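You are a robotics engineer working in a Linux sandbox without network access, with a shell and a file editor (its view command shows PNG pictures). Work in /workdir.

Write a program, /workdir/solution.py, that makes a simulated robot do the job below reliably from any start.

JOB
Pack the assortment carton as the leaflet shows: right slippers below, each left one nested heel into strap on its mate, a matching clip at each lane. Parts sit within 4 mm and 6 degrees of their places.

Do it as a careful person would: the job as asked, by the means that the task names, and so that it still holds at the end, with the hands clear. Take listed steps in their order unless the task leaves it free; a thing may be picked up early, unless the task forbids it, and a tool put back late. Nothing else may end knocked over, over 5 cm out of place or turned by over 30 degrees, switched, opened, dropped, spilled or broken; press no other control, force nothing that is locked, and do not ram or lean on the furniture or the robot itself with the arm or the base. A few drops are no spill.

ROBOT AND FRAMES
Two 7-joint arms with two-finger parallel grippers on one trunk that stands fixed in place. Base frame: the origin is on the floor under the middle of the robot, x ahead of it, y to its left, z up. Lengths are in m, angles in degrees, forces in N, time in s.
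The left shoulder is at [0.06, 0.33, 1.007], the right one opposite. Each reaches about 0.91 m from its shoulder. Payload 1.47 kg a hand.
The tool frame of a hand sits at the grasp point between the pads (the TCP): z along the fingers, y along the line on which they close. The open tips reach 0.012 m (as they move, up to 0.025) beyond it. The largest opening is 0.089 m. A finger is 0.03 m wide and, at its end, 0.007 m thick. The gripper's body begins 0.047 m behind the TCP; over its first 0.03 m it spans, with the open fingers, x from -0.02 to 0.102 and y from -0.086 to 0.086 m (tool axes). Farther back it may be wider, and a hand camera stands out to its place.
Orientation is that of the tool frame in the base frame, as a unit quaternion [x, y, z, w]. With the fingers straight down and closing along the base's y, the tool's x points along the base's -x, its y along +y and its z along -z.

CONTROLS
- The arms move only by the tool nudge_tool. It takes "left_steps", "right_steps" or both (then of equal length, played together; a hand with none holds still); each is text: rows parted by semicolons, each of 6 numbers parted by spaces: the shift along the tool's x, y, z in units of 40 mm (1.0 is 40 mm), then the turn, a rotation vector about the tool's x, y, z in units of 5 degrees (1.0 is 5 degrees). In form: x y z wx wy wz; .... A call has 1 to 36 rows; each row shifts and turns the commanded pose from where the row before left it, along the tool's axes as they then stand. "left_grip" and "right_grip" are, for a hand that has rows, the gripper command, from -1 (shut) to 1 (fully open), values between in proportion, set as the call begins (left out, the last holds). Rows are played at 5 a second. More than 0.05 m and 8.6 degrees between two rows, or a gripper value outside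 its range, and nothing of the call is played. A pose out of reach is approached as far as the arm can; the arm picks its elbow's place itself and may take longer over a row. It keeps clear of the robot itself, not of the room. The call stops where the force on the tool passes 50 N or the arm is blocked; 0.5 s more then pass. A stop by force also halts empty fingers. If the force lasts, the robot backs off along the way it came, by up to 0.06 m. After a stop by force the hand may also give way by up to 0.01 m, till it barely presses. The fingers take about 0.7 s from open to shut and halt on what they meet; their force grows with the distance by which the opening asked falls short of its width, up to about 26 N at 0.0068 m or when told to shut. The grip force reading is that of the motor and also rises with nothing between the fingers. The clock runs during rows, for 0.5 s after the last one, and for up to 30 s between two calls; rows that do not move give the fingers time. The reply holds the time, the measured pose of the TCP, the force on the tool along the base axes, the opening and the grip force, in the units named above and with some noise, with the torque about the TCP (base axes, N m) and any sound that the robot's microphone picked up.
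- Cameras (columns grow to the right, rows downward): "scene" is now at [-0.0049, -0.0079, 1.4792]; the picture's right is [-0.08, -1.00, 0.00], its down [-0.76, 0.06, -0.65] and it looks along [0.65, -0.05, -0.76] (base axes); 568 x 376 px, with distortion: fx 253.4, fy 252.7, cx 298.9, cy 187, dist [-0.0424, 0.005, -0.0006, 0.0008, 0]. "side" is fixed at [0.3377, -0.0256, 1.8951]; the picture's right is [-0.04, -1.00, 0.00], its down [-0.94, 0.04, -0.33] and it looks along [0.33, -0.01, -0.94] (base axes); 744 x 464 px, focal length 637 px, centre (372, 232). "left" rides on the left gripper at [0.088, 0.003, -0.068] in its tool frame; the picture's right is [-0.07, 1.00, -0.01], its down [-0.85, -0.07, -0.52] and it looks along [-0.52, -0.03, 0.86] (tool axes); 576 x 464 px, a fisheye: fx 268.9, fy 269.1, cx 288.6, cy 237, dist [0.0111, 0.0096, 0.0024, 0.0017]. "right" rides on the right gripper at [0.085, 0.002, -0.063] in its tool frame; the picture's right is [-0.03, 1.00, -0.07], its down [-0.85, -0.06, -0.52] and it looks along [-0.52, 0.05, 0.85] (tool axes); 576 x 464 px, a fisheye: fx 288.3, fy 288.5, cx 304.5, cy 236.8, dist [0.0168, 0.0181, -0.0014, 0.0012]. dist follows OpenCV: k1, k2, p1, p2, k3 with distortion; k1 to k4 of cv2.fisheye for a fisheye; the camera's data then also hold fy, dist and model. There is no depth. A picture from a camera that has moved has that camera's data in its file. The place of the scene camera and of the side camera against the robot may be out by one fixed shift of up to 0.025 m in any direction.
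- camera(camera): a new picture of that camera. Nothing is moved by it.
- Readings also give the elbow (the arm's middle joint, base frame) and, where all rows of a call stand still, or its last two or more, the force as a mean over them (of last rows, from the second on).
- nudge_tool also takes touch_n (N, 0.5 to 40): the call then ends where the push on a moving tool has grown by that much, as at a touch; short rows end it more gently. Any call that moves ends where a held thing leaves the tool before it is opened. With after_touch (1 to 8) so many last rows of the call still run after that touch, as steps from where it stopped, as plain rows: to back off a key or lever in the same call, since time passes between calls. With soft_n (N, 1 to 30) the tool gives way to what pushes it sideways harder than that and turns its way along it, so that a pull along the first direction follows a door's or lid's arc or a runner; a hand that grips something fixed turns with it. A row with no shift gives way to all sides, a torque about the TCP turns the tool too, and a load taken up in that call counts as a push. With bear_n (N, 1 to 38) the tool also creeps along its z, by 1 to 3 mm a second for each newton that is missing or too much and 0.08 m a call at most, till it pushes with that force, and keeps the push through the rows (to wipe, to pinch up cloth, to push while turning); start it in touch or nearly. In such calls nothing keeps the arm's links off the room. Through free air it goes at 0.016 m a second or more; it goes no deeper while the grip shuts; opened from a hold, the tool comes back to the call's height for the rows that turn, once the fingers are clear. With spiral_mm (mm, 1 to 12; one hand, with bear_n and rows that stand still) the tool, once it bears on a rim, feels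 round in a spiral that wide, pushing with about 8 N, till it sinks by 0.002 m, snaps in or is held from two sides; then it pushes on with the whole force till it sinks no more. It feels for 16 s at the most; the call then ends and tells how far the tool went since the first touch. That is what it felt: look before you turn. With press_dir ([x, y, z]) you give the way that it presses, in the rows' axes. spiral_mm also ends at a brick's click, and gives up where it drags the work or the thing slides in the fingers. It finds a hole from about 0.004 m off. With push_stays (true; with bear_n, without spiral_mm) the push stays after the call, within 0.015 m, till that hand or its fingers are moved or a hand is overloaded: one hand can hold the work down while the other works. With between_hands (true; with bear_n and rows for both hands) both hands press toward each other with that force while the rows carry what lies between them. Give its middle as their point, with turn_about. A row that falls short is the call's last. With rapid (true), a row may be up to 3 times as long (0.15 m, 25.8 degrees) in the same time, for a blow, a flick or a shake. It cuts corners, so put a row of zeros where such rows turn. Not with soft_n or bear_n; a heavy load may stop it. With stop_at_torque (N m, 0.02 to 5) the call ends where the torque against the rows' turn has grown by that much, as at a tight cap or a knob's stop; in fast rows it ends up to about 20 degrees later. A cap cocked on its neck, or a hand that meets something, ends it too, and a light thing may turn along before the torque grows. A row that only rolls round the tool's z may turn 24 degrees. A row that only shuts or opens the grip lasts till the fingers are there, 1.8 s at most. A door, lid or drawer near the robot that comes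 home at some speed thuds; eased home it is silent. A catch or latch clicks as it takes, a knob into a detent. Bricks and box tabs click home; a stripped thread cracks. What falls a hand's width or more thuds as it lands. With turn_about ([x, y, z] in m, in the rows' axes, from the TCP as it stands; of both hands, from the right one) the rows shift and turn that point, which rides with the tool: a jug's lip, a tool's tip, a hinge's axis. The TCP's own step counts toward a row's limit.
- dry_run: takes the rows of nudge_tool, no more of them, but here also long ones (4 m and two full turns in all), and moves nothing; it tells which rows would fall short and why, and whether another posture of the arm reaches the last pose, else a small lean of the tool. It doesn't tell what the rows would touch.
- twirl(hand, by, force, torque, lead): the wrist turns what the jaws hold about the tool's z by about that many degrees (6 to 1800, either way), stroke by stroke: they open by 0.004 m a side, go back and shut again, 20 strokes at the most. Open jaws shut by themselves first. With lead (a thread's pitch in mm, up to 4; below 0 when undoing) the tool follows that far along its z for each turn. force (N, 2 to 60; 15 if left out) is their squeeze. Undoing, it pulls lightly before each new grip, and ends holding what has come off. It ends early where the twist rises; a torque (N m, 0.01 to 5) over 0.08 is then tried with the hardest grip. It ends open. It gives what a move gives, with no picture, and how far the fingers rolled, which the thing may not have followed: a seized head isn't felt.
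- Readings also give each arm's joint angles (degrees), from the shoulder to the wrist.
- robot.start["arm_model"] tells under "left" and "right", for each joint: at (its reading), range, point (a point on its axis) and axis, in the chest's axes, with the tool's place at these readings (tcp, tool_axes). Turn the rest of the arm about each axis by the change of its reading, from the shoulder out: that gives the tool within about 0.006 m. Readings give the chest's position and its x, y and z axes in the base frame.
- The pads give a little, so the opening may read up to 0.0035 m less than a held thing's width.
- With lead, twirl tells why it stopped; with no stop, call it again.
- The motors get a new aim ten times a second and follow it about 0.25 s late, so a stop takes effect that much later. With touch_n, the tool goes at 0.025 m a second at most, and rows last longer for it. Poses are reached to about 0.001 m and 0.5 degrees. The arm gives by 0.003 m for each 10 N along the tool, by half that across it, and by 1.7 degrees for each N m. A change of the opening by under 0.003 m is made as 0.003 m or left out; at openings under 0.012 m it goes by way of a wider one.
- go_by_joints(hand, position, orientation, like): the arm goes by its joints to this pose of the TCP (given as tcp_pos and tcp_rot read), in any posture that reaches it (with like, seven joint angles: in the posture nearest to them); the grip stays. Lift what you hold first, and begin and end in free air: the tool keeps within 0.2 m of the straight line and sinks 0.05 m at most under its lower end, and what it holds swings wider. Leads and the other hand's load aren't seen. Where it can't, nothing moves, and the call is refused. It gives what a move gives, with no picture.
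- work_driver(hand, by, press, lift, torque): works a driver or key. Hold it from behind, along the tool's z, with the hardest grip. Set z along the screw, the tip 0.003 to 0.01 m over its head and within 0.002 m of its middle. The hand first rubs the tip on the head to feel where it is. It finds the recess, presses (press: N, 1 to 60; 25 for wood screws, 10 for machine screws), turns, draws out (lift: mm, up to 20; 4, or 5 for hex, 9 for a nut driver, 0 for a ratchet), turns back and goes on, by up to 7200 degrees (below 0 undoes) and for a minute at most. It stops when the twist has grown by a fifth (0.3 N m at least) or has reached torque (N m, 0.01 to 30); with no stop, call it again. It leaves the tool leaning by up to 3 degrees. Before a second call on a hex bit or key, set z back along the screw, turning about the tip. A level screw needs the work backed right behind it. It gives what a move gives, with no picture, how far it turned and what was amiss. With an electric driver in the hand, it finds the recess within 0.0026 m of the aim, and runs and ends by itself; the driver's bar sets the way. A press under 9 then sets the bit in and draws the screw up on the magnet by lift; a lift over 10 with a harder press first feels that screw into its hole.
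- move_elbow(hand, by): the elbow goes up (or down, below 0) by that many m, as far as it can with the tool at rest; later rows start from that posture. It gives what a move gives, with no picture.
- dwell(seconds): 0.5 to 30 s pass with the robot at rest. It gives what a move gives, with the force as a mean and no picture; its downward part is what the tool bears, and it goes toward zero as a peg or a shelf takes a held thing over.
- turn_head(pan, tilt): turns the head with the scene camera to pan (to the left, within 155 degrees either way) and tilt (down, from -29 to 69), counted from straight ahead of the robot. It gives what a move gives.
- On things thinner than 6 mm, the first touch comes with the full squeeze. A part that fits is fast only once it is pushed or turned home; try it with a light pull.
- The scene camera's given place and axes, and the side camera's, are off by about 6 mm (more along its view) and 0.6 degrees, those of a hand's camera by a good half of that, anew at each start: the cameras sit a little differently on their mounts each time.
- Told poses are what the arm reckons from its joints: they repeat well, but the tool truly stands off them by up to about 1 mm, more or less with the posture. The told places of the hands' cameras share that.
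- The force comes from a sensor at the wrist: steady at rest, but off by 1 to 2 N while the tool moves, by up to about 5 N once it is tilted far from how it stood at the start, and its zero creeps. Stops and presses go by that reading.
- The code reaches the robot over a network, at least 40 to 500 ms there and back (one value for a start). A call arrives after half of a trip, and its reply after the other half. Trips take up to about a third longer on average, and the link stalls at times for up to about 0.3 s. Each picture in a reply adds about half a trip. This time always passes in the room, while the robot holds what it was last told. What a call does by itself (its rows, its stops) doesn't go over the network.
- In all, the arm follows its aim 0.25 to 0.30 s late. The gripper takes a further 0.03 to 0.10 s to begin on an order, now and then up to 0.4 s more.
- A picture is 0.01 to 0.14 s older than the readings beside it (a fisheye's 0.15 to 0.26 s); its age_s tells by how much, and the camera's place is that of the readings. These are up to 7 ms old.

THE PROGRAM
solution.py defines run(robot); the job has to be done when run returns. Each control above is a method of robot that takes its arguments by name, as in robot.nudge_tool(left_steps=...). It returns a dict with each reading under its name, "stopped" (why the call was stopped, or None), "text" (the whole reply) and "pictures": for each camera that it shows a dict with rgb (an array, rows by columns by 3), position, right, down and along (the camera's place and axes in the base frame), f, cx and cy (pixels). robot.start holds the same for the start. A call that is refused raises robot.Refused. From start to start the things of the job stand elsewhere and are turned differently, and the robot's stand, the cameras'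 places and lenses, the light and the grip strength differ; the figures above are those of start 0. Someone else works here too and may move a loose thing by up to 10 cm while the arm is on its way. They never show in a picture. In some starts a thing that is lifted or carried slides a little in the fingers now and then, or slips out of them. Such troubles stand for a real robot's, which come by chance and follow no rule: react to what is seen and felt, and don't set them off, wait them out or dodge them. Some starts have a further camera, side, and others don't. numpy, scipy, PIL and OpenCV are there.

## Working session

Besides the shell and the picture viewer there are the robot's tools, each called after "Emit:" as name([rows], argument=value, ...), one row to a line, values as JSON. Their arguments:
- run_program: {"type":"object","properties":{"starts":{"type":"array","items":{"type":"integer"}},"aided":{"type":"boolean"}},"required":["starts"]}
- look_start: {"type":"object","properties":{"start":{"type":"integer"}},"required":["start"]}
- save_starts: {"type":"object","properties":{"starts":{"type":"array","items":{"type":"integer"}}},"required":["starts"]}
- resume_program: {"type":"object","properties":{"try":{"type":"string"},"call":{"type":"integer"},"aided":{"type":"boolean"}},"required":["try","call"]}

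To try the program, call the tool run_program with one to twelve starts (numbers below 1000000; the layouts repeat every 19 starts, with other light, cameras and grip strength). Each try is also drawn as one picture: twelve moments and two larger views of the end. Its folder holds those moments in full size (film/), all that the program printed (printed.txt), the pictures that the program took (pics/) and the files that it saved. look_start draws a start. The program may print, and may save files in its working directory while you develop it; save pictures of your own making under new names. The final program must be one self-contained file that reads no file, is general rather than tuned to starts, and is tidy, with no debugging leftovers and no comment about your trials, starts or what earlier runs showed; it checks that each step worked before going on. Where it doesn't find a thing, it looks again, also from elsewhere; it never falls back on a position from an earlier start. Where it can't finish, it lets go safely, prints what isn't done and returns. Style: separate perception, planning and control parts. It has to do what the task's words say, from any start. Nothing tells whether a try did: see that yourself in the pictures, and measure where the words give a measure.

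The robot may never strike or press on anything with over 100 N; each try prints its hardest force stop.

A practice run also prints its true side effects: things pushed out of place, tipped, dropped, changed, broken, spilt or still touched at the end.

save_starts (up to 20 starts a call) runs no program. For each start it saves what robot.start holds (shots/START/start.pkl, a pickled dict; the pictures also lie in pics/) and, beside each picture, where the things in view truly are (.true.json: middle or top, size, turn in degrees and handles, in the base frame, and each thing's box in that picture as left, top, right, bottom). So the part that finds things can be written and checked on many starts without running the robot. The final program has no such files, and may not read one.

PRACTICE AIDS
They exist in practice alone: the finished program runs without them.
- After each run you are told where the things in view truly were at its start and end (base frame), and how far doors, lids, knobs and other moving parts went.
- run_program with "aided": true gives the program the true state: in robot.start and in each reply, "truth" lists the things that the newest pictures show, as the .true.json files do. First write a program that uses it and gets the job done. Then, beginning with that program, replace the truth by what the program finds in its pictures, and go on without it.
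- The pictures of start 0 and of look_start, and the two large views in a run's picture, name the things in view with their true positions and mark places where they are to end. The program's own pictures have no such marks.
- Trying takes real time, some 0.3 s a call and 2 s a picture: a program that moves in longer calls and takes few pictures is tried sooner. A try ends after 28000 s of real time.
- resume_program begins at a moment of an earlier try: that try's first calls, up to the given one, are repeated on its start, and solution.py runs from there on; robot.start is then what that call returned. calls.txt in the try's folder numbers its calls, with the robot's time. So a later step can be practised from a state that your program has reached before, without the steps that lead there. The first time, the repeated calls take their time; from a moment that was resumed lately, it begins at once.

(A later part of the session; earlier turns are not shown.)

```bash
cd /workdir && cat src/60_arm.py dev/spy.py
```

```text
# ======================================================================================================
# Control
# ======================================================================================================

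WIDE = 89.0


class Arm:
    """One arm with its gripper and its camera."""

    def __init__(self, robot, side):
        self.robot, self.side = robot, side
        self.sign = 1 if side == 'left' else -1
        self.reach = Reach(self.sign)
        self.rest = Pose((430, 400 * self.sign, 1020), hand_rotation(0))
        self.mount_error, self.cast = Pose(), np.zeros(2)
        self.load = self.grasp = None
        self.wait(0.5)
        self.mount = self.pose.inverse @ self._picture().told

    def _read(self, reply):
        def reading(name):
            return np.array(reply[f'{self.side}_{name}'], float)
        self.pose = Pose(1000 * reading('tcp_pos'), Rotation.from_quat(reading('tcp_rot')).as_matrix())
        self.force, self.torque = reading('contact_force'), reading('ft_torque')
        self.opening = 1000 * float(reading('grip_width'))
        heard(self, reply)  #dev
        return reply['stopped']

    def _picture(self):
        return View(self.robot.camera(camera=self.side)['pictures'][self.side], self.pose, self.opening)

    def wait(self, seconds):
        self._read(self.robot.dwell(seconds=seconds))

    def look(self):
        view = self._picture()
        view.hand, view.cast = view.told @ self.mount.inverse, self.cast
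        view.truth, view.number = self.robot.last  #dev
        return view.corrected(self.mount_error)

    def viewpoint(self, target, distance, heading=0, lean=(31, 0)):
        """The pose that aims the camera at the target; the hand leans outward as far as the reach demands."""
        for extra in range(0, 40, 3):
            R = hand_rotation(heading, vec(*lean) + extra * self.reach.outward(target)[:2])
            pose = Pose(target - R @ self.mount((0, -0.1 * distance, distance)), R)
            if self.reach.slack(pose) > 15:
                break
        return self.reach.nearest(pose)

    def _path(self, poses, step, swing):
        """Poses along straight lines. The camera side never swings through the wrist's dead zone at the back."""
        path = []
        for start, end in zip((self.pose,) + poses, poses):
            h0, h1 = (self.reach.azimuth(pose.p) + self.reach.twist(pose) for pose in (start, end))
            l0, l1 = (heading_and_lean(pose.R)[1] for pose in (start, end))
            count = int(np.ceil(max(np.linalg.norm(end.p - start.p) / step,
                                    (abs(h1 - h0) + np.linalg.norm(l1 - l0)) / swing, 1)))
            path += [Pose(start.p + t * (end.p - start.p), hand_rotation(h0 + t * (h1 - h0), l0 + t * (l1 - l0)))
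                     for t in np.arange(1, count + 1) / count]
        return path

    def _play(self, path, grip=None, **options):
        """Plays the path. Returns why the robot stopped short, or None.

        A light grip can pass for a lost load, so such a stop doesn't end the path: the camera tells afterwards.
        """
        if grip is not None:
            options[f'{self.side}_grip'] = float(np.clip(2 * grip / WIDE - 1, -1, 1))
        while path:
            rows = []
            for a, b in zip([self.pose] + path, path[:36]):
                change = a.inverse @ b
                shift, spin = change.p, Rotation.from_matrix(change.R).as_rotvec(degrees=True)
                if np.linalg.norm(shift) > 49.5 or np.linalg.norm(spin) > 8.55:
                    return 'the arm fell short'
                rows.append(' '.join('%.5f' % value for value in np.r_[shift / 40, spin / 5]))
            stopped = self._read(self.robot.nudge_tool(**{f'{self.side}_steps': '; '.join(rows)}, **options))
            if stopped and 'left the tool' not in stopped:
                return stopped
            done = len(rows)
            if stopped:
                done = 1 + int(np.argmin([np.linalg.norm(pose.p - self.pose.p) + 3 * angle_of(pose.R.T @ self.pose.R)
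                                          for pose in path[:done]]))
                path.insert(done, path[done - 1])
            path = path[done:]
        return None

    def go(self, *poses, step=35, swing=7, settle=0, grip=None):
        """Moves through free air."""
        path = self._path(poses, step, swing)
        stopped = self._play(path + path[-1:] * settle, grip)
        miss = poses[-1].inverse @ self.pose
        if not stopped and (np.linalg.norm(miss.p) > 2 or angle_of(miss.R) > 1.5):
            stopped = self._play(self._path(poses[-1:], step, swing) + path[-1:] * 2)
            miss = poses[-1].inverse @ self.pose
        if stopped or np.linalg.norm(miss.p) > 5 or angle_of(miss.R) > 3:
            raise Trouble(f'the {self.side} hand did not get where it was sent')

    def feel(self, pose, force, step=4):
        """Moves toward the pose until the hand meets this force. Returns how far it stayed short."""
        before = self.force
        for _ in range(4):
            stopped = self._play(self._path((pose,), step, 3), touch_n=force)
            if not stopped or np.linalg.norm(self.force - before) > 0.5 * force:
                break
        short = np.linalg.norm(pose.p - self.pose.p)
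        if stopped: note('  felt', '%.1f' % short, self.force - before, _)  #dev
        return short

    def grip(self, opening):
        self._play([self.pose], opening)

    def fly(self, pose, height, grip=None):
        """Goes to the pose, crossing the table no lower than the height."""
        way = [pose]
        if np.linalg.norm((pose.p - self.pose.p)[:2]) > 12 or angle_of(pose.R.T @ self.pose.R) > 8:
            way = [self.reach.nearest(end.shifted(Z * (height - end.p[2])))
                   for end in (self.pose, pose) if end.p[2] < height - 1] + way
        self.go(*way, step=25 if self.load else 40, settle=3, grip=grip)

    def unwind(self):
        """Goes to the rest pose in a plain posture, with the wrist far from its limits."""
        self._read(self.robot.go_by_joints(
            hand=self.side, position=(self.rest.p / 1000).tolist(), like=[-10, -10, 0, 120, 0, 55, -10],
            orientation=Rotation.from_matrix(self.rest.R).as_quat().tolist()))
        self.wait(0.5)

import pickle, time
np.set_printoptions(suppress=True, linewidth=200, precision=1)
LOG = open('log.txt', 'w'); STATE = dict(n=0, t=0, t0=time.time())
def note(*a):
    s = ' '.join(str(x) for x in a); print('%d|%.0f' % (STATE['n'], STATE['t']), '\n   '.join(' '.join(l.split()) for l in s.split('\n')).replace('[ ', '['), file=LOG, flush=True)
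def rv(R): return Rotation.from_matrix(R).as_rotvec(degrees=True)
KEYS = {END_PIECE: 'piece', DIVIDER: 'divider', RIGHT_SLIPPER: 'right-foot', LEFT_SLIPPER: 'left-foot', CLIP: 'clip'}
COL = ['pink', 'green', 'blue', 'white']
def name(t): return KEYS.get(t.shape, '?').replace('-foot', '') + ('' if t.lane is None else '-' + COL[t.lane])
def true_of(f, T):
    c = [t for t in T if KEYS.get(f.shape, '?') in t['name'] and (f.lane is None or COL[f.lane] in t['name'])]
    return min(c, key=lambda t: np.linalg.norm(vec(*t['centre'])*1e3 - f.middle), default=None)
def versus(f, *views):
    t = true_of(f, [t for v in views for t in getattr(v, 'truth', None) or []])
    if t is None: return '-'
    return 'T%s y%.1f t%d' % ((vec(*t['centre'])*1e3 - f.middle) @ f.pose.R, wrap(t['yaw'] - f.pose.yaw, f.shape.period), t['tilt'])
def heard(arm, r):
    extra = {k: v for k, v in r.items() if not k.startswith(('left', 'right', 'chest', 'head', 'truth', 'pictures', 'text', 'time', 'stop'))}
    if r['stopped'] and 'as much' not in r['stopped']: note('STOP', r['stopped'][:70], 'w%.1f' % arm.opening, arm.force, np.round(r[arm.side + '_joint angles']))
    if extra: note('EXTRA', str(extra)[:150])
class Spy:
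    def __init__(s, robot): s.r = robot; s.Refused = robot.Refused; s.start = robot.start
    def __getattr__(s, k):
        def call(**kw):
            STATE['n'] += 1; r = getattr(s.r, k)(**kw); STATE['t'] = r.get('time_s', STATE['t'])
            if k == 'camera': s.last = r.get('truth'), STATE['n']; STATE.setdefault('truths', {})[STATE['n']] = r.get('truth')
            return r
        return call
def freeze(t): return (KEYS.get(t.shape), t.pose.p, t.pose.R, t.scale, t.match, t.lane)
def snapshot(P):
    b = P.bench
    STATE.setdefault('snaps', {})[STATE['n']] = dict(carton=freeze(b.carton), parts=[freeze(t) for t in b.parts], tints=b.lane_tints, leaflet=(b.leaflet.pose.p, b.leaflet.pose.R, b.leaflet.low, b.leaflet.high),
        arms={a.side: (a.mount.p, a.mount.R, a.mount_error.p, a.mount_error.R, a.cast) for a in P.arms})
    pickle.dump(STATE, open('state.pkl', 'wb'))
def verdict(P):
    if not P.bench or not P.bench.leaflet: return
    b = P.bench; snapshot(P)
    if not any(a.load for a in P.arms):
        for a in P.arms: P.park(a)
    T = P.arms[0].robot.camera(camera='scene').get('truth'); worst = 0; out = []
    for place in P.places:
        f = Thing(place.shape, place.pose(b), b.scale); f.lane = place.lane; part = P.part_for(place); t = true_of(f, T or [])
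        if t:
            e = (vec(*t['centre'])*1e3 - f.at(0, -1.0*(place.shape in SLIPPERS), f.shape.size[2]/2)) @ b.carton.pose.R; a = np.hypot(wrap(t['yaw'] - f.pose.yaw, f.shape.period), t['tilt']); d = np.linalg.norm(e)
        elif part: (d, a), e = place.error(b, part), 'own'
        else: d, a, e = 99, 99, 'lost'
        worst = max(worst, d/4, a/6); out.append('\n%s %s d%.1f a%.1f%s' % (name(f), e, d, a, ' BAD' if d > 4 or a > 6 else ''))
    note('VERDICT', 'OK' if worst < 1 else 'FAIL', '%.2f' % worst, 'real %.0fs' % (time.time() - STATE['t0']), *out)
```

```bash
cd /workdir && cat src/70_job.py
```

```text
class Packer:
    """Does the job, one part after the other, looking before and after each move."""

    def __init__(self, robot):
        self.arms = [Arm(robot, 'right'), Arm(robot, 'left')]
        self.places = packing_list()
        self.bench = None

    # ---- getting about

    @property
    def cruise(self):
        """A height of the TCP at which any load clears the carton."""
        return self.bench.table + 155 if self.bench else 930

    def fly(self, arm, pose, grip=None):
        for other in self.arms:
            if other is not arm:
                self.park(other)
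        arm.fly(pose, self.cruise, grip)

    def park(self, arm):
        if np.linalg.norm(arm.pose.p - arm.rest.p) > 20:
            arm.fly(arm.rest, self.cruise)

    def rise(self, arm, by, **options):
        arm.go(arm.reach.nearest(arm.pose.shifted(Z * by)), **options)

    def nearest_arm(self, point):
        return min(self.arms, key=lambda arm: np.linalg.norm(point - arm.reach.shoulder))

    # ---- looking

    def look_at(self, arm, target, distance, heading=0, lean=(31, 0)):
        self.fly(arm, arm.viewpoint(target, distance, heading, lean), WIDE)
        return arm.look()

    def circle(self, arm, target):
        """Views of the target with the hand turned and leaning in many ways."""
        return [self.look_at(arm, target, distance, heading - 15 * arm.sign, (ahead, aside * arm.sign))
                for heading, ahead, aside, distance in ((80, 15, 0, 290), (40, 25, -20, 260), (0, 50, 0, 280),
                                                        (0, 31, 0, 320), (-40, 25, 15, 260), (-80, 15, 0, 290))]

    def calibrate(self):
        """Finds the carton, and by it how each hand's camera sits on its mount and how it tints the pictures."""
        aims, found = [vec(700, y, 800) for y in (-30, 120, -180)], []
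        for arm in self.arms:
            for aim in aims:
                views = self.circle(arm, aim)
                carton, mount_error = find_carton(views)
                note('found', carton.pose.p, '%.2f %.4f %.2f' % (carton.pose.yaw, carton.scale, carton.match))  #dev
                if carton.match > 0.55:
                    break
            else:
                raise Trouble('the carton was not found')
            found.append((carton, [view.corrected(mount_error) for view in views]))
            aims.insert(0, carton.at(0, 0, CARTON_SIZE[2]))
        *point, yaw, scale = np.mean([np.r_[carton.pose.p, carton.pose.yaw, carton.scale] for carton, _ in found], 0)
        self.bench = Bench(Thing(CARTON, Pose(point, yaw=yaw), scale))
        for arm, (_, views) in zip(self.arms, found):
            carton, views = fit(self.bench.carton, views, MOUNT_ONLY, reaches=(3, 2, 2))
            arm.mount_error = views[0].told.inverse @ views[0].pose
            arm.cast = np.median(tints_of(carton, views, carton.boxes()), 0)

    def read_leaflet(self):
        views = []
        for arm, y, distance in itertools.product(self.arms, (-100, 50, -220), (290, 350)):
            target = self.bench.carton.at(225, y + distance - 320, 85)
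            views.append(self.look_at(arm, target, distance, 0, (55, 0)))
            if self.bench.take_leaflet(views):
                return
        raise Trouble('the leaflet could not be read')

    def survey(self, area, attempt=0):
        """Finds the parts on one side of the carton. Each further attempt looks from elsewhere."""
        arm, middle = self.arms[area > 0], self.bench.carton.pose.p
        dx, dy = ((0, 0), (-50, 50), (50, -40), (0, 110))[attempt % 4]
        views = [self.look_at(arm, middle + (x + dx, area * (y + dy), 0), 310, 0, (lean, 0))
                 for x, y, lean in ((90, 260, 31), (90, 420, 31), (-80, 420, 22), (-80, 260, 22))]
        low, high = sorted((middle[1] + area * 120, middle[1] + area * 620))
        self.bench.take_stock(views, area, (middle[0] - 240, low), (middle[0] + 320, high))
        note('survey', area, *['\n    %s %.2f %s %s' % (name(p), p.match, p.pose.p.round(), versus(p, *views)) for p in self.bench.parts if self.bench.area_of(p) == area])  #dev

    def look_into_carton(self, arm, x=0, y=0):
        views = [self.look_at(arm, self.bench.carton.at(x + dx, y, 40), distance, self.bench.carton.pose.yaw, (lean, 0))
                 for dx, distance, lean in ((0, 215, 18), (0, 235, 42))]
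        self.bench.track_carton(views, 3)
        return views

    # ---- taking and letting go

    def pick(self, arm, part, grasp):
        bench = self.bench
        for _ in range(3):
            before = part.pose
            self.fly(arm, arm.reach.nearest((part.pose @ grasp.local).shifted(Z * 110)), WIDE)
            if not bench.track(part, [arm.look()]):
                raise Trouble('the part is not where it was')
            if np.linalg.norm(part.pose.p - before.p) < 8:
                break
        hand = part.pose @ grasp.local
        if not arm.reach.covers(hand, 2):
            raise Trouble('the part is out of reach')
        arm.go(arm.reach.nearest(hand.shifted(Z * 70)), grip=grasp.entry, settle=3)
        short = arm.feel(hand, 4)
        if short > 3.5:
            self.rise(arm, 80, step=10)
            raise Trouble('the fingers met something on their way down')
        arm.grip(grasp.shut)
        lag = arm.pose.inverse(hand.p) * (1, 0, 1)
        arm.load, arm.grasp = part.moved(grasp.local.inverse.shifted(lag)), grasp
        bench.parts.remove(part)
        self.rise(arm, 30, step=6)
        self.rise(arm, 40, step=12)

    def check_load(self, arm):
        """Looks at the load and at the carton below it; the load may have slid in the fingers, or out of them."""
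        view, load = arm.look(), arm.load
        held = load.moved(view.hand @ load.pose)
        soft = load.shape in SLIPPERS
        found = fit(held, [view], freedom((3, 3, 3), (3, 3, 3)) if soft else freedom((3, 0.3, 0.3), (0, 0.3, 0.3)), reaches=(12, 8, 6, 4, 3, 2))[0]
        note('load', name(load), 'w%.1f m%.2f' % (arm.opening, found.match), (found.middle - held.middle) @ held.pose.R, rv(held.pose.R.T @ found.pose.R), 'assumed', versus(held, view), 'seen', versus(found, view))  #dev
        if (found.match < 0.3) if soft else arm.opening < 0.4 * arm.grasp.width:
            arm.load = None
            raise Trouble('the part has slipped out of the fingers')
        if soft:
            load.pose = view.hand.inverse @ found.pose
        self.bench.parts.append(found)
        self.bench.track_carton([view])
        self.bench.parts.remove(found)

    def hover(self, arm, goal, height):
        """Brings the load over its goal, with its underside at this height above the table."""
        pose = self.bench.carton.pose @ goal
        hand = (pose @ arm.load.pose.inverse).shifted(Z * (self.bench.table + height - pose.p[2]))
        self.fly(arm, arm.reach.nearest(hand))
        self.check_load(arm)

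    def bring(self, arm, pose, force, step=4):
        """Feels the load's way to the pose. Returns how far it stayed short."""
        return arm.feel(pose @ arm.load.pose.inverse, force, step)

    def release(self, arm, opening=None):
        part = arm.load.moved(arm.pose @ arm.load.pose)
        arm.grip(opening or arm.grasp.entry)
        arm.load = None
        self.bench.parts.append(part)
        return part

    def set_down(self, arm, goal, opening=None):
        """Lowers the load onto its goal and lets go."""
        pose = self.bench.carton.pose @ goal
        above = (arm.pose @ arm.load.pose).p[2] - pose.p[2]
        self.bring(arm, pose.shifted(Z * (above - 8)), 4)
        if self.bring(arm, pose, 4) > 4:
            raise Trouble('the part met something on its way down')
        part = self.release(arm, opening)
        part.pose = pose
        return part

    # ---- the leaflet's steps

    def put_end_piece(self, arm, place, goal):
        """It is as long as the carton is wide, so it goes in askew and is turned square in a loose grip."""
        bench = self.bench
        self.hover(arm, goal, 90)
        part = self.set_down(arm, goal, arm.opening + 4.5)
        square = bench.carton.pose @ Pose(goal.p, yaw=place.yaw)
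        arm.feel(square @ arm.grasp.local, 8)
        arm.grip(0)
        arm.grip(arm.grasp.entry)
        part.pose = square
        self.rise(arm, 70, step=15)
        return part

    def push_end_piece(self, arm, part, place):
        """Pushes it to its wall, low down so that it stays upright."""
        bench, frame = self.bench, self.bench.carton.pose
        floor, half = FLOOR * bench.scale, END_PIECE_SIZE[1] * bench.scale / 2
        now, end = frame.inverse(part.pose.p)[0], place.point[0] * bench.scale
        if end < 0:
            def pulling(x):
                return frame @ at_tips(vec(x + half + 15, 0, floor + 3), hand_rotation(0), 70)
            self.fly(arm, arm.reach.nearest(pulling(now + 8).shifted(Z * 85)), 70)
            if arm.feel(pulling(now + 8), 4) < 4:
                arm.feel(pulling(end - 3), 5)
            arm.go(arm.pose.shifted(frame.R @ X * 8))
        else:
            def pushing(x, lean, opening):
                """The upper edge of the lower fingertip, or of both shut tips, touches the piece."""
                R = hand_rotation(-90 * arm.sign, (lean, 0))
                across = vec(cos(lean), 0, sin(lean))
                edge = vec(x - half, 0, floor + 1.5 + (7 if opening else 14) * sin(lean))
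                return frame @ at_tips(edge + across * (opening / 2 if opening else -7), R, opening)
            lean = next((a for a in range(15, 45, 2) if arm.reach.covers(pushing(end + 4, a, 0))), 45)
            cage = 2 * half * cos(lean) + END_PIECE_SIZE[2] * sin(lean) + 7
            if now < end - 50:
                self.fly(arm, pushing(now - 4, 0, cage).shifted(Z * 75) if arm.reach.covers(pushing(now, 0, cage).shifted(Z * 75)) else pushing(now - 4, 10, cage).shifted(Z * 75), cage)
                start = pushing(now - 4, heading_and_lean(arm.pose.R)[1][0], cage)
                if arm.feel(start, 4) < 3:
                    arm.feel(pushing(now + 15, lean, cage), 5)
                    arm.feel(pushing(end + 2 * half - (cage + 13) * cos(lean) - 3, lean, cage), 5)
                arm.go(arm.pose @ Pose(-Z * 55), step=10)
                now = end + 2 * half - (cage + 13) * cos(lean) - 3
                arm.grip(0)
            else:
                self.fly(arm, pushing(now - 6, lean, 0) @ Pose(-Z * 100), 0)
            arm.feel(pushing(now - 6, lean, 0) @ Pose(-Z * 45), 4)
            if arm.feel(pushing(now - 6, lean, 0), 4) < 3:
                arm.feel(pushing(end + 3, lean, 0), 5)
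            arm.go(arm.pose @ Pose(-Z * 30), step=10)
        self.rise(arm, 80)
        part.pose = place.pose(bench)

    def put_divider(self, arm, place, goal):
        bench = self.bench
        self.hover(arm, goal, 85)
        for along in (0, 3, -3, 6, -6, 10, -10):
            pose = bench.carton.pose @ goal.shifted(X * along)
            self.bring(arm, pose.shifted(Z * 75 if along == 0 else Z * 54), 6)
            if self.bring(arm, pose, 7, 3) < 5:
                break
        else:
            raise Trouble('the divider did not go into its grooves')
        part = self.release(arm)
        part.pose = bench.carton.pose @ goal
        self.rise(arm, 50, step=15)
        return part

    def put_slipper(self, arm, place, goal):
        self.hover(arm, goal, 88)
        part = self.set_down(arm, goal)
        self.rise(arm, 70, step=12)
        return part

    def push_slipper(self, arm, part, place):
        """Pushes the right slipper along its lane by the strap's rear edge, with two fingers so that it steers."""
        bench = self.bench

        def pushing(pose, lean):
            top = 44 * bench.scale
            tips = vec(0, STRAP_REAR * bench.scale - (15 - (top - 29) * sin(lean)) / cos(lean), 29)
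            return pose @ at_tips(tips, hand_rotation(90, (0, lean)), 20)
        lean = next((a for a in range(20, 40, 5) if arm.reach.covers(pushing(place.pose(bench), a))), 40)
        start = pushing(part.pose @ Pose(-Y * 12), lean)
        self.fly(arm, start.shifted(Z * 70), 20)
        arm.feel(start, 4)
        arm.feel(pushing(part.pose, lean), 4)
        arm.feel(pushing(place.pose(bench), lean), 5)
        arm.go(arm.pose.shifted(-12 * bench.carton.pose.R[:, 0]), step=6)
        self.rise(arm, 70)
        part.pose = place.pose(bench)

    def nest_slipper(self, arm, place, goal):
        """Heel down it passes behind its mate's strap, slides under it and is laid level."""
        def tipped(back, up, angle):
            pose = place.pose(self.bench, (-back, 0, up))
            return pose.turned(pose.R[:, 0] * angle, pose(-Y * 70))
        self.hover(arm, goal.shifted(-X * 17), 88)
        self.bring(arm, tipped(17, 48, 9), 4)
        for back, up, angle in ((17, 4, 9), (5, 3, 9), (0, 2.5, 0)):
            if self.bring(arm, tipped(back, up, angle), 4, 3) > 4:
                raise Trouble('the slipper met something on its way in')
        part = self.release(arm)
        part.pose = place.pose(self.bench)
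        self.rise(arm, 60, step=10)
        return part

    def put_clip(self, arm, place, goal):
        bench = self.bench
        self.hover(arm, goal, 100)
        for across in (0, 1.5, -1.5, 3, -3):
            pose = bench.carton.pose @ goal.shifted(X * across)
            self.bring(arm, pose.shifted(Z * 22), 6)
            if self.bring(arm, pose, 6, 2) < 12:
                break
        else:
            raise Trouble('the clip did not go over the wall')
        self.bring(arm, pose.shifted(-Z * 6), 15, 2)
        part = self.release(arm)
        part.pose = bench.carton.pose @ goal
        self.rise(arm, 50, step=15)
        return part

    # ---- the job

    def part_for(self, place):
        """The part for this place: of those that are in no other place, the one nearest to it."""
        bench = self.bench
        free = [part for part in bench.parts if place.takes(part)
                and not any(other.holds(bench, part, 12, 12) for other in self.places if other is not place)]
        return min(free, key=lambda part: place.error(bench, part)[0], default=None)

    def advance(self, place, part):
        """Does the next thing that brings the part to its place, and looks at the outcome."""
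        bench = self.bench
        offset = bench.local(part.pose.p) - place.point
        in_line = abs(offset[1]) < 12 and abs(offset[2]) < 4 and place.error(bench, part)[1] < 15
        arm = self.nearest_arm(place.pose(bench).p)
        if in_line and place.shape is END_PIECE:
            self.push_end_piece(arm, part, place)
        elif in_line and place.shape is RIGHT_SLIPPER and offset[0] < -1.5:
            self.push_slipper(arm, part, place)
        else:
            carry, last = plan_carry(bench, self.arms, part, place)
            if not carry:
                raise Trouble('no hand can take the part')
            arm = carry.arm
            note('carry', arm.side, 'last' if last else 'staged', 'lean', carry.grasp.lean, 'cost %.0f' % carry.cost, carry.goal.p.round(), round(carry.goal.yaw))  #dev
            self.pick(arm, part, carry.grasp)
            put = {END_PIECE: self.put_end_piece, DIVIDER: self.put_divider, RIGHT_SLIPPER: self.put_slipper,
                   LEFT_SLIPPER: self.nest_slipper if last else self.put_slipper, CLIP: self.put_clip}[part.shape]
            part = put(arm, place, carry.goal)
        x, y, _ = bench.local(part.pose.p)
        views = self.look_into_carton(arm, 0.5 * x, y)
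        if not bench.track(part, views, 5):
            raise Trouble('the part is not where it was put')
        for other in bench.parts:
            if other is not part and other.shape in SLIPPERS and other.lane == part.lane and not bench.area_of(other):
                bench.track(other, views)
        note('at', bench.local(part.pose.p) - place.point, '%.1f' % wrap(part.pose.yaw - place.pose(bench).yaw, part.shape.period))  #dev

    def fill(self, place):
        for attempt in range(6):
            part = self.part_for(place)
            if part and place.holds(self.bench, part, 2.5, 4):
                return
            try:
                if not part:
                    raise Trouble('the part was not found')
                self.advance(place, part)
            except Trouble as trouble:
                note('TROUBLE', trouble)  #dev
                if any(arm.load for arm in self.arms):
                    raise
                if 'no hand' in str(trouble):
                    return
                for area in (-1, 1):
                    self.survey(area, attempt)

    def pack(self):
        for arm in self.arms:
            arm.unwind()
        self.calibrate()
        self.read_leaflet()
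        self.survey(-1)
        self.survey(1)
        for place in self.places:
            note('==', place.name); snapshot(self)  #dev
            self.fill(place)


def run(robot):
    robot = Spy(robot)  #dev
    packer = Packer(robot)
    try:
        packer.pack()
    except Trouble as trouble:
        print(f'Stopped: {trouble}.')
    verdict(packer)  #dev
```

```bash
cd /workdir && ./build dev
```

```text
1441 solution.py
```

Emit:
run_program(starts=[19,1,17], aided=true)

```text
start 19: the program ran to its end; ended at 384 s after 189 calls; force stops 0; side effects: lane divider1 is still touched; picture: runs/013_start19/film.png
truly, at the start (base frame, m): slotted end piece middle [0.682, -0.245, 0.759], turned -1.0 degrees; slotted end piece middle [0.679, -0.291, 0.759], turned 3.0 degrees; card divider middle [0.717, 0.208, 0.77], turned 170.0 degrees; card divider middle [0.712, 0.182, 0.77], turned 170.0 degrees; card divider middle [0.707, 0.156, 0.77], turned 170.0 degrees; small pink right-foot slipper middle [0.841, 0.352, 0.759], turned 7.0 degrees; small pink left-foot slipper middle [0.743, 0.322, 0.759], turned 169.0 degrees; pink size clip middle [0.712, -0.343, 0.749], turned 15.0 degrees; small green right-foot slipper middle [0.831, -0.468, 0.759], turned 14.0 degrees; small green left-foot slipper middle [0.665, 0.34, 0.759], turned -1.0 degrees; green size clip middle [0.519, -0.34, 0.749], turned -4.0 degrees; small blue right-foot slipper middle [0.723, -0.505, 0.759], turned 178.0 degrees; small blue left-foot slipper middle [0.567, 0.353, 0.759], turned -17.0 degrees; blue size clip middle [0.767, -0.336, 0.749], turned 2.0 degrees; small white right-foot slipper middle [0.633, -0.444, 0.759], turned -12.0 degrees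; small white left-foot slipper middle [0.538, -0.449, 0.759], turned -23.0 degrees
truly, at the end (base frame, m): slotted end piece middle [0.815, -0.052, 0.763], turned -91.0 degrees; slotted end piece middle [0.557, -0.045, 0.763], turned 89.0 degrees; card divider middle [0.716, 0.209, 0.77], turned 170.0 degrees; card divider middle [0.673, -0.048, 0.801], turned 179.0 degrees; card divider middle [0.683, -0.122, 0.769], turned 179.0 degrees; small pink right-foot slipper middle [0.841, 0.352, 0.759], turned 7.0 degrees; small pink left-foot slipper middle [0.743, 0.322, 0.759], turned 169.0 degrees; pink size clip middle [0.712, -0.343, 0.749], turned 15.0 degrees; small green right-foot slipper middle [0.831, -0.468, 0.759], turned 14.0 degrees; small green left-foot slipper middle [0.665, 0.34, 0.759], turned -1.0 degrees; green size clip middle [0.519, -0.34, 0.749], turned -4.0 degrees; small blue right-foot slipper middle [0.723, -0.505, 0.759], turned 178.0 degrees; small blue left-foot slipper middle [0.567, 0.353, 0.759], turned -17.0 degrees; blue size clip middle [0.767, -0.336, 0.749], turned 2.0 degrees; small white right-foot slipper middle [0.633, -0.444, 0.759], turned -12.0 degrees; small white left-foot slipper middle [0.538, -0.449, 0.759], turned -23.0 degrees
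Stopped: the divider did not go into its grooves.

start 1: the program ran to its end; ended at 426 s after 202 calls; force stops 0; side effects: lane divider0 is still touched; picture: runs/013_start1/film.png
truly, at the start (base frame, m): slotted end piece middle [0.679, -0.256, 0.758], turned -7.0 degrees; slotted end piece middle [0.637, -0.324, 0.758], turned -14.0 degrees; card divider middle [0.747, 0.161, 0.769], turned 173.0 degrees; card divider middle [0.744, 0.135, 0.769], turned 173.0 degrees; card divider middle [0.741, 0.109, 0.769], turned 173.0 degrees; small pink right-foot slipper middle [0.795, -0.506, 0.758], turned 138.0 degrees; small pink left-foot slipper middle [0.773, 0.315, 0.758], turned 174.0 degrees; pink size clip middle [0.616, -0.371, 0.748], turned 175.0 degrees; small green right-foot slipper middle [0.873, 0.26, 0.758], turned -45.0 degrees; small green left-foot slipper middle [0.682, -0.48, 0.758], turned 8.0 degrees; green size clip middle [0.679, -0.375, 0.748], turned 143.0 degrees; small blue right-foot slipper middle [0.693, 0.35, 0.758], turned 6.0 degrees; small blue left-foot slipper middle [0.603, -0.472, 0.758], turned -178.0 degrees; blue size clip middle [0.871, -0.282, 0.748], turned 20.0 degrees; small white right-foot slipper middle [0.592, 0.278, 0.758], turned 175.0 degrees; small white left-foot slipper middle [0.521, -0.452, 0.758], turned 6.0 degrees
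truly, at the end (base frame, m): slotted end piece middle [0.807, -0.08, 0.762], turned -95.0 degrees; slotted end piece middle [0.555, -0.058, 0.762], turned 85.0 degrees; card divider middle [0.686, 0.005, 0.8], turned 174.0 degrees; card divider middle [0.681, -0.069, 0.768], turned 175.0 degrees; card divider middle [0.675, -0.141, 0.768], turned 175.0 degrees; small pink right-foot slipper middle [0.795, -0.506, 0.758], turned 138.0 degrees; small pink left-foot slipper middle [0.773, 0.315, 0.758], turned 174.0 degrees; pink size clip middle [0.616, -0.371, 0.748], turned 175.0 degrees; small green right-foot slipper middle [0.873, 0.26, 0.758], turned -45.0 degrees; small green left-foot slipper middle [0.682, -0.48, 0.758], turned 8.0 degrees; green size clip middle [0.679, -0.375, 0.748], turned 143.0 degrees; small blue right-foot slipper middle [0.693, 0.35, 0.758], turned 6.0 degrees; small blue left-foot slipper middle [0.603, -0.472, 0.758], turned -178.0 degrees; blue size clip middle [0.871, -0.282, 0.748], turned 20.0 degrees; small white right-foot slipper middle [0.592, 0.278, 0.758], turned 175.0 degrees; small white left-foot slipper middle [0.521, -0.452, 0.758], turned 6.0 degrees
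Stopped: the divider did not go into its grooves.

start 17: the program ran to its end; ended at 963 s after 433 calls; force stops 0; side effects: lane white right is still touched; picture: runs/013_start17/film.png
truly, at the start (base frame, m): slotted end piece middle [0.683, -0.298, 0.758], turned -5.0 degrees; slotted end piece middle [0.682, -0.341, 0.758], turned -2.0 degrees; card divider middle [0.711, 0.133, 0.768], turned 167.0 degrees; card divider middle [0.705, 0.108, 0.768], turned 167.0 degrees; card divider middle [0.699, 0.082, 0.768], turned 167.0 degrees; small pink right-foot slipper middle [0.625, -0.524, 0.758], turned 162.0 degrees; small pink left-foot slipper middle [0.842, 0.273, 0.758], turned 6.0 degrees; pink size clip middle [0.573, -0.397, 0.747], turned 175.0 degrees; small green right-foot slipper middle [0.93, 0.251, 0.758], turned 14.0 degrees; small green left-foot slipper middle [0.524, -0.501, 0.758], turned 7.0 degrees; green size clip middle [0.676, -0.407, 0.747], turned 159.0 degrees; small blue right-foot slipper middle [0.608, 0.266, 0.758], turned -5.0 degrees; small blue left-foot slipper middle [0.714, -0.555, 0.758], turned -178.0 degrees; blue size clip middle [0.631, -0.383, 0.747], turned 171.0 degrees; small white right-foot slipper middle [0.886, -0.467, 0.758], turned -27.0 degrees; small white left-foot slipper middle [0.729, 0.257, 0.758], turned 14.0 degrees
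truly, at the end (base frame, m): slotted end piece middle [0.833, -0.121, 0.762], turned -98.0 degrees; slotted end piece middle [0.581, -0.087, 0.762], turned 82.0 degrees; card divider middle [0.717, -0.032, 0.767], turned 172.0 degrees; card divider middle [0.706, -0.104, 0.767], turned 172.0 degrees; card divider middle [0.697, -0.176, 0.767], turned 172.0 degrees; small pink right-foot slipper middle [0.622, -0.533, 0.758], turned 161.0 degrees; small pink left-foot slipper middle [0.842, 0.273, 0.758], turned 6.0 degrees; pink size clip middle [0.573, -0.397, 0.747], turned 175.0 degrees; small green right-foot slipper middle [0.93, 0.251, 0.758], turned 14.0 degrees; small green left-foot slipper middle [0.524, -0.501, 0.758], turned 7.0 degrees; green size clip middle [0.676, -0.407, 0.747], turned 159.0 degrees; small blue right-foot slipper middle [0.63, -0.128, 0.8], turned 66.0 degrees; small blue left-foot slipper middle [0.714, -0.555, 0.758], turned -178.0 degrees; blue size clip middle [0.631, -0.383, 0.747], turned 171.0 degrees; small white right-foot slipper middle [0.643, -0.138, 0.849], turned -8.0 degrees; small white left-foot slipper middle [0.729, 0.257, 0.758], turned 14.0 degrees
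Stopped: the part met something on its way down.
```

```bash
cd /workdir && ./lg 19 | grep -v '^ [a-z]*-[a-z]* 0\.' | head -70
```

```text
20|30 found [687.6 -48.4 735.2] -1.46 0.9981 0.87
33|58 found [686.3 -47.6 737.2] -1.29 0.9924 0.83
47|85 survey -1
 piece 0.66 [679. -293. 736.] T[0.5 2.1 0. ] y-0.4 t0
 piece 0.64 [682. -247. 736.] T[-0.1 2.4 0. ] y0.5 t0
56|107 survey 1
 divider 0.73 [712. 182. 741.] T[-0.3 0.4 0.6] y0.2 t0
 divider 0.73 [717. 209. 741.] T[-0.3 0.8 0.7] y0.1 t0
 divider 0.68 [707. 156. 741.] T[0.1 0.4 0.7] y0.3 t0
56|107 == far end piece
56|107 carry right last lean 0 cost 22 [20. 0. 4.] -65
59|125 track piece 0.91 [0.4 0.6 -0. ] T[-0.5 1.8 0. ] y0.5 t0
66|139 load piece w14.8 m0.67 [-0.7 -0.2 -0.1] [-0. 0.2 -0.2] assumed T[-0.4 0.1 0.6] y0.5 t0 seen T[0.3 0.3 0.8] y0.6 t0
66|139 carton 0.86 [-0.1 0.4 -0.1] -0.09
77|159 carton 0.86 [0.1 -0.8 -0.1] 0.02
77|159 track piece 0.81 [-0.2 -0.3 -0.1] T[-0.7 -0.6 0.2] y-0.3 t0
77|159 at [-109.4 0.2 -0.1] -0.3
89|189 felt 3.2 [-0.2 0.4 -0.1] 3
96|199 carton 0.90 [2.3 0.2 -0.1] 0.06
96|199 track piece 0.62 [0.9 0.1 -0. ] T[-1.2 0.2 0.2] y0.4 t0
96|199 at [0.1 -0.9 -0. ] -0.0
96|199 == near end piece
96|199 carry right last lean 0 cost 15 [-55. 0. 4.] 65
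98|202 track piece 0.90 [0.8 0.8 -0. ] T[-0.3 1.2 0. ] y-0.4 t0
105|216 load piece w14.8 m0.68 [-0.5 -0.2 -0.2] [-0. 0.2 -0.1] assumed T[0.4 0.6 -0.3] y-0.3 t0 seen T[0.9 0.8 -0.1] y-0.3 t0
105|216 carton 0.79 [-0.2 -1. -0. ] -0.13
116|237 carton 0.83 [-0.6 0.7 -0.1] 0.10
116|237 track piece 0.83 [-0.4 -1. -0.1] T[0.6 0.7 0.3] y0.3 t0
116|237 at [75.1 -0.4 -0.1] 0.1
125|257 carton 0.83 [-3.6 0.1 -0.2] -0.19
125|257 track piece 0.85 [-0.2 -0. -0. ] T[1. 0.4 0.5] y-0.4 t0
125|257 at [0. -0.2 -0. ] 0.0
125|257 == right divider
125|257 carry left last lean 25 cost 10 [0. -73. 4.] 180
128|264 track divider 0.87 [-0.6 0.3 -0. ] T[0.8 0.1 0.7] y0.2 t0
136|280 load divider w2.9 m0.47 [0. -0.1 -0. ] [-0. -0. 0.1] assumed T[0.3 -0.2 0.5] y-0.2 t0 seen T[0.3 -0.1 0.5] y-0.3 t0
136|280 carton 0.84 [1.2 -0. -0.1] 0.19
144|293 carton 0.83 [-0.7 0.3 -0.1] -0.05
144|293 track divider 0.78 [1. 0.2 -0. ] T[0.4 0.6 1.1] y-0.3 t0
144|293 at [-1. -0.2 -0. ] -0.2
144|293 == middle divider
144|293 carry left last lean 25 cost 10 [0. 0. 4.] 180
146|297 track divider 0.83 [-0.4 -0.1 0. ] T[0.1 0.5 0.6] y0.1 t0
153|311 load divider w2.9 m0.38 [0. -0.1 -0. ] [-0. -0. 0.1] assumed T[0.2 0.2 -5.8] y-0.2 t1 seen T[0.2 0.2 -5.8] y-0.3 t1
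153|311 carton 0.89 [0.9 0. 0.1] 0.07
158|322 felt 6.6 [-0.2 0. 0.4] 3
163|335 felt 6.3 [-0.1 0.1 0.6] 3
173|358 felt 8.0 [-2.5 -0.1 0.7] 3
178|368 felt 32.6 [0.2 0. 0.3] 3
183|376 felt 38.5 [-3.2 0.7 1.4] 3
188|384 felt 33.9 [0.1 0.1 1.1] 3
188|384 TROUBLE the divider did not go into its grooves
189|384 VERDICT FAIL 117.30 real 291s
 piece [0.3 -0.7 0.6] d1.0 a0.4
 piece [-0.8 0. 0.6] d1.0 a0.4
 divider [-1.4 -0.8 1.1] d2.0 a0.4
 divider [-13.2 -0.2 33.1] d35.6 a15.0 BAD
 divider [-13.2 -73.2 33.1] d81.4 a15.0 BAD
 right-pink [113.3 294.2 -3.4] d315.3 a98.4 BAD
 right-green [123.3 -452.7 -3.4] d469.2 a105.4 BAD
 right-blue [16.2 -419.3 -3.4] d419.6 a90.6 BAD
 right-white [-75.2 -287.4 -3.4] d297.1 a79.4 BAD
 left-pink [79.4 261.9 -20.4] d274.4 a80.4 BAD
 left-green [0.9 351. -20.4] d351.6 a89.6 BAD
 left-blue [-97.3 434.7 -20.4] d445.9 a105.6 BAD
 left-white [-106.8 -294.8 -20.4] d314.2 a111.6 BAD
 clip-pink [170.7 -403.7 -51.3] d441.3 a73.6 BAD
 clip-green [-22.3 -332.4 -51.3] d337.0 a87.4 BAD
 clip-blue [225.5 -249.3 -51.3] d340.0 a86.6 BAD
 clip-white own d204.8 a88.1 BAD
```

```bash
cd /workdir && ./lg 17 | sed -n '/== far/,$p' | head -140
```

```text
56|113 == far end piece
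56|113 carry right last lean 0 cost 22 [20. 0. 4.] -65
59|131 track piece 0.91 [-0.4 0.3 -0. ] T[0.5 0. 0.7] y0.1 t0
66|146 load piece w14.8 m0.73 [-0.4 0.3 -0.3] [0. 0.2 0.2] assumed T[1. 0.6 1.1] y-0.3 t1 seen T[1.4 0.3 1.4] y-0.5 t1
66|146 carton 0.90 [-0.2 0.4 -0.1] 0.02
77|168 carton 0.89 [0. -0.3 -0.3] 0.02
77|168 track piece 0.79 [-0.9 -0.9 -0.1] T[0.8 0.7 1.1] y-0.4 t0
77|168 at [-110. 0.9 -0.1] 0.1
86|196 felt 3.3 [-2.7 0.2 1.7] 0
92|206 carton 0.91 [2.3 -0.4 -0.1] 0.02
92|206 track piece 0.60 [0.7 0.3 -0. ] T[0.2 0.5 1.1] y-0.3 t0
92|206 at [0.3 -0.8 -0. ] -0.0
92|206 == near end piece
92|206 carry right last lean 0 cost 15 [-54. 0. 4.] 65
94|210 track piece 0.91 [-0.1 0.3 -0. ] T[0.5 -0.8 0.7] y0.1 t0
101|225 load piece w14.8 m0.72 [-0.6 0.4 -0.3] [0. 0.2 0.2] assumed T[-0. 0. 1.4] y0.0 t1 seen T[0.5 -0.4 1.7] y-0.1 t1
101|225 carton 0.76 [-0.5 0.1 0. ] 0.08
112|246 carton 0.85 [-0.1 0.2 -0. ] -0.12
112|246 track piece 0.84 [0.3 -0.6 -0. ] T[0.1 -0.1 1. ] y0.1 t0
112|246 at [74.7 0.3 -0. ] 0.6
121|267 carton 0.87 [-1.9 0.5 -0.1] 0.22
121|267 track piece 0.86 [-0.2 -0. -0. ] T[-0.3 -0.3 1.1] y-0.5 t0
121|267 at [0. -0.2 -0. ] 0.0
121|267 == right divider
121|267 carry right last lean 25 cost 10 [0. -73. 4.] 180
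123|271 track divider 0.74 [-0.1 0.3 -0. ] T[0.3 0.2 0.1] y0.1 t0
130|285 load divider w2.8 m0.66 [0.6 -0.2 -0. ] [-0. -0. 0.1] assumed T[0.5 -0.2 0.7] y-0.4 t0 seen T[-0.2 0.1 0.7] y-0.5 t0
130|285 carton 0.91 [0.7 -0.5 -0. ] 0.10
138|300 carton 0.85 [-0.7 0.2 -0.1] -0.12
138|300 track divider 0.74 [0.6 -0.6 -0. ] T[-0.7 0.3 0.8] y0.2 t0
138|300 at [-0.6 0.6 -0. ] 0.3
138|300 == middle divider
138|300 carry right last lean 25 cost 10 [0. 0. 4.] 180
140|304 track divider 0.82 [-0.1 0.2 -0. ] T[0.4 -0.1 0.1] y0.1 t0
147|318 load divider w2.8 m0.66 [1.1 -0.2 -0. ] [-0. -0. 0.1] assumed T[0.3 0.2 0.8] y-0.3 t0 seen T[-0.8 0.4 0.8] y-0.5 t0
147|318 carton 0.92 [0.7 0.1 0. ] 0.08
155|333 carton 0.84 [-0.3 -0.1 0.1] -0.07
155|333 track divider 0.74 [-0.4 -0.5 -0. ] T[-0.8 -0. 0.7] y-0.4 t0
155|333 at [0.4 0.5 -0. ] -0.1
155|333 == left divider
155|333 carry right last lean 35 cost 0 [0. 73. 4.] 180
157|337 track divider 0.79 [-0. 0.1 -0. ] T[-0. 0.7 0.2] y0.1 t0
164|351 load divider w2.8 m0.66 [-0.6 -0.2 -0. ] [-0. -0. 0.1] assumed T[-0.3 -0.4 0.9] y-0.5 t0 seen T[0.3 -0.1 0.9] y-0.6 t0
164|351 carton 0.85 [0.8 0.4 0.1] 0.05
172|365 carton 0.89 [-0.6 -0.1 0.2] 0.01
172|365 track divider 0.76 [-1.1 -0.5 -0. ] T[-0.5 0.2 0.4] y0.1 t0
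172|365 at [1.1 0.5 -0. ] 0.3
172|365 == right slipper of lane 1
172|365 carry right last lean 0 cost 0 [-20. 109. 4.] -90
174|370 track right-pink 0.75 [0.4 0.4 -0. ] T[-0.5 -1.1 0.6] y0.1 t0
179|379 felt 26.6 [-0.3 0.4 1.2] 3
180|382 TROUBLE the fingers met something on their way down
188|392 survey -1
 right-white 0.84 [886. -465. 735.] T[0.5 -1.9 0.6] y0.5 t0
 clip-white 0.78 [710. -445. 735.] -
 clip-blue 0.73 [631. -383. 735.] T[-0.2 0.1 -0. ] y-0.9 t0
 clip-green 0.72 [675. -406. 735.] T[-1. 0.6 -0. ] y-0.1 t0
 right-pink 0.72 [624. -526. 735.] T[0.3 -0.3 0.6] y-0.2 t0
 left-blue 0.67 [714. -555. 735.] T[-0.3 -0.4 0.6] y-0.2 t0
 left-green 0.63 [524. -500. 735.] T[-0.4 -1.1 0.6] y-0.3 t0
197|415 survey 1
 left-pink 0.81 [841. 274. 735.] T[0.6 -1.1 0.6] y0.2 t0
 left-white 0.80 [729. 259. 735.] T[-0.2 -1.6 0.5] y0.2 t0
 right-green 0.76 [929. 253. 735.] T[0.3 -1.6 0.6] y0.7 t0
 right-blue 0.69 [608. 267. 735.] T[0.2 -1.1 0.5] y0.2 t0
197|415 carry right last lean 0 cost 0 [-20. 109. 4.] -90
200|431 track right-pink 0.75 [0.3 -0.1 -0. ] T[-0. -0.2 0.6] y-0.4 t0
205|440 felt 25.7 [-0.3 0. 0.1] 3
206|442 TROUBLE the fingers met something on their way down
214|452 survey -1
 right-white 0.80 [886. -465. 735.] T[0.9 -1.7 0.6] y0.5 t0
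 clip-white 0.79 [710. -445. 735.] -
 left-blue 0.76 [714. -555. 735.] T[-0.2 -0.5 0.6] y-0.2 t0
 clip-green 0.75 [675. -407. 735.] T[-0.9 0.1 -0. ] y-0.8 t0
 right-pink 0.74 [623. -530. 735.] T[0.1 -0.5 0.6] y-0.2 t0
 clip-pink 0.74 [572. -397. 735.] T[-0.5 -0.3 -0. ] y0.3 t0
 clip-blue 0.67 [631. -383. 735.] T[-0.3 -0.2 -0. ] y-0.0 t0
 left-green 0.66 [524. -500. 735.] T[-0.5 -1.2 0.6] y-0.5 t0
223|475 survey 1
 left-pink 0.83 [841. 274. 735.] T[0.6 -1.2 0.6] y0.3 t0
 right-green 0.81 [929. 252. 735.] T[0.5 -1.6 0.6] y0.7 t0
 left-white 0.81 [729. 258. 735.] T[-0.1 -1.4 0.6] y0.1 t0
 right-blue 0.77 [608. 267. 735.] T[0.2 -1. 0.6] y-0.1 t0
223|475 carry right last lean 0 cost 0 [-20. 109. 4.] -90
226|491 track right-pink 0.75 [0. -0.1 -0. ] T[0.1 -0.4 0.6] y-0.3 t0
231|500 felt 26.7 [0. 0.1 0.7] 3
232|502 TROUBLE the fingers met something on their way down
240|513 survey -1
 right-white 0.81 [886. -465. 735.] T[0.6 -2. 0.6] y0.5 t0
 clip-white 0.78 [711. -445. 735.] -
 right-pink 0.75 [623. -529. 735.] T[0.6 -1. 0.6] y-0.2 t0
 clip-pink 0.75 [573. -397. 735.] T[-0. -0.2 -0. ] y-0.5 t0
 clip-green 0.74 [676. -406. 735.] T[-0.5 0.7 -0. ] y-0.5 t0
 left-blue 0.72 [714. -556. 735.] T[-0.2 -0.6 0.6] y-0.2 t0
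 left-green 0.66 [525. -500. 735.] T[-0.7 -1.1 0.5] y-0.4 t0
 clip-blue 0.65 [631. -383. 735.] T[0.2 0.2 -0. ] y-0.5 t0
249|537 survey 1
 left-pink 0.83 [841. 274. 735.] T[0.6 -1.1 0.6] y0.2 t0
 right-green 0.78 [930. 252. 735.] T[0.1 -1.5 0.6] y0.6 t0
 left-white 0.74 [729. 258. 735.] T[-0.2 -1.5 0.5] y-0.1 t0
 right-blue 0.67 [608. 267. 735.] T[0.2 -1. 0.5] y0.1 t0
249|537 carry right last lean 0 cost 0 [-20. 109. 4.] -90
252|554 track right-pink 0.75 [0.4 -0.3 -0. ] T[0.2 -0.7 0.6] y-0.2 t0
257|564 felt 19.6 [0. -0.1 -0.1] 3
258|566 TROUBLE the fingers met something on their way down
266|576 survey -1
 right-white 0.80 [886. -465. 735.] T[0.8 -1.7 0.6] y0.4 t0
 clip-pink 0.73 [572. -398. 735.] T[-0.5 -0.6 -0.1] y-0.0 t0
 right-pink 0.71 [621. -533. 735.] T[-0.3 -1.1 0.6] y-0.4 t0
 left-blue 0.69 [713. -556. 735.] T[-0.6 -0.5 0.6] y-0.4 t0
 clip-green 0.69 [675. -407. 735.] T[-1.4 -0.2 -0. ] y0.5 t0
 clip-white 0.67 [710. -445. 735.] -
 left-green 0.63 [524. -500. 735.] T[-0.1 -1. 0.6] y-0.7 t0
 clip-blue 0.62 [630. -384. 735.] T[-0.4 -0.7 -0.1] y0.7 t0
275|599 survey 1
 left-pink 0.82 [841. 274. 735.] T[0.5 -1.1 0.6] y0.3 t0
 right-green 0.78 [930. 252. 735.] T[0.1 -1.5 0.5] y0.7 t0
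 left-white 0.77 [729. 259. 735.] T[-0. -1.6 0.5] y0.1 t0
 right-blue 0.70 [608. 267. 735.] T[0.3 -1. 0.5] y0.1 t0
275|599 carry right last lean 0 cost 0 [-20. 109. 4.] -90
278|616 track right-pink 0.77 [-0.2 -0.4 -0. ] T[-0.1 -0.7 0.6] y-0.3 t0
283|626 felt 26.6 [-0.7 0.2 1. ] 3
284|628 TROUBLE the fingers met something on their way down
292|638 survey -1
 right-white 0.81 [886. -465. 735.] T[0.9 -2. 0.6] y0.5 t0
 clip-white 0.77 [710. -445. 735.] -
 right-pink 0.72 [622. -532. 735.] T[-0. -0.1 0.6] y-0.0 t0
 clip-blue 0.71 [631. -383. 735.] T[-0.3 0.1 -0.1] y-0.8 t0
 clip-green 0.70 [675. -406. 735.] T[-0.9 0.6 -0. ] y0.2 t0
 left-blue 0.66 [714. -555. 735.] T[-0.4 -0.1 0.6] y-0.2 t0
 clip-pink 0.65 [573. -397. 735.] T[-0.3 0. -0.1] y-1.1 t0
 left-green 0.60 [524. -500. 735.] T[-0.4 -1. 0.6] y-0.5 t0
301|662 survey 1
 left-white 0.79 [729. 259. 735.] T[-0.1 -1.6 0.6] y0.1 t0
 right-green 0.79 [930. 252. 735.] T[0.1 -1.5 0.5] y0.7 t0
 left-pink 0.79 [841. 274. 735.] T[0.4 -1.2 0.6] y0.1 t0
 right-blue 0.70 [608. 267. 735.] T[0.3 -1. 0.5] y0.1 t0
301|662 carry right last lean 0 cost 0 [-20. 109. 4.] -90
304|679 track right-pink 0.77 [0.1 -0.1 -0. ] T[-0.1 -0.1 0.6] y-0.3 t0
309|688 felt 26.5 [-0.2 0.8 1. ] 3
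```

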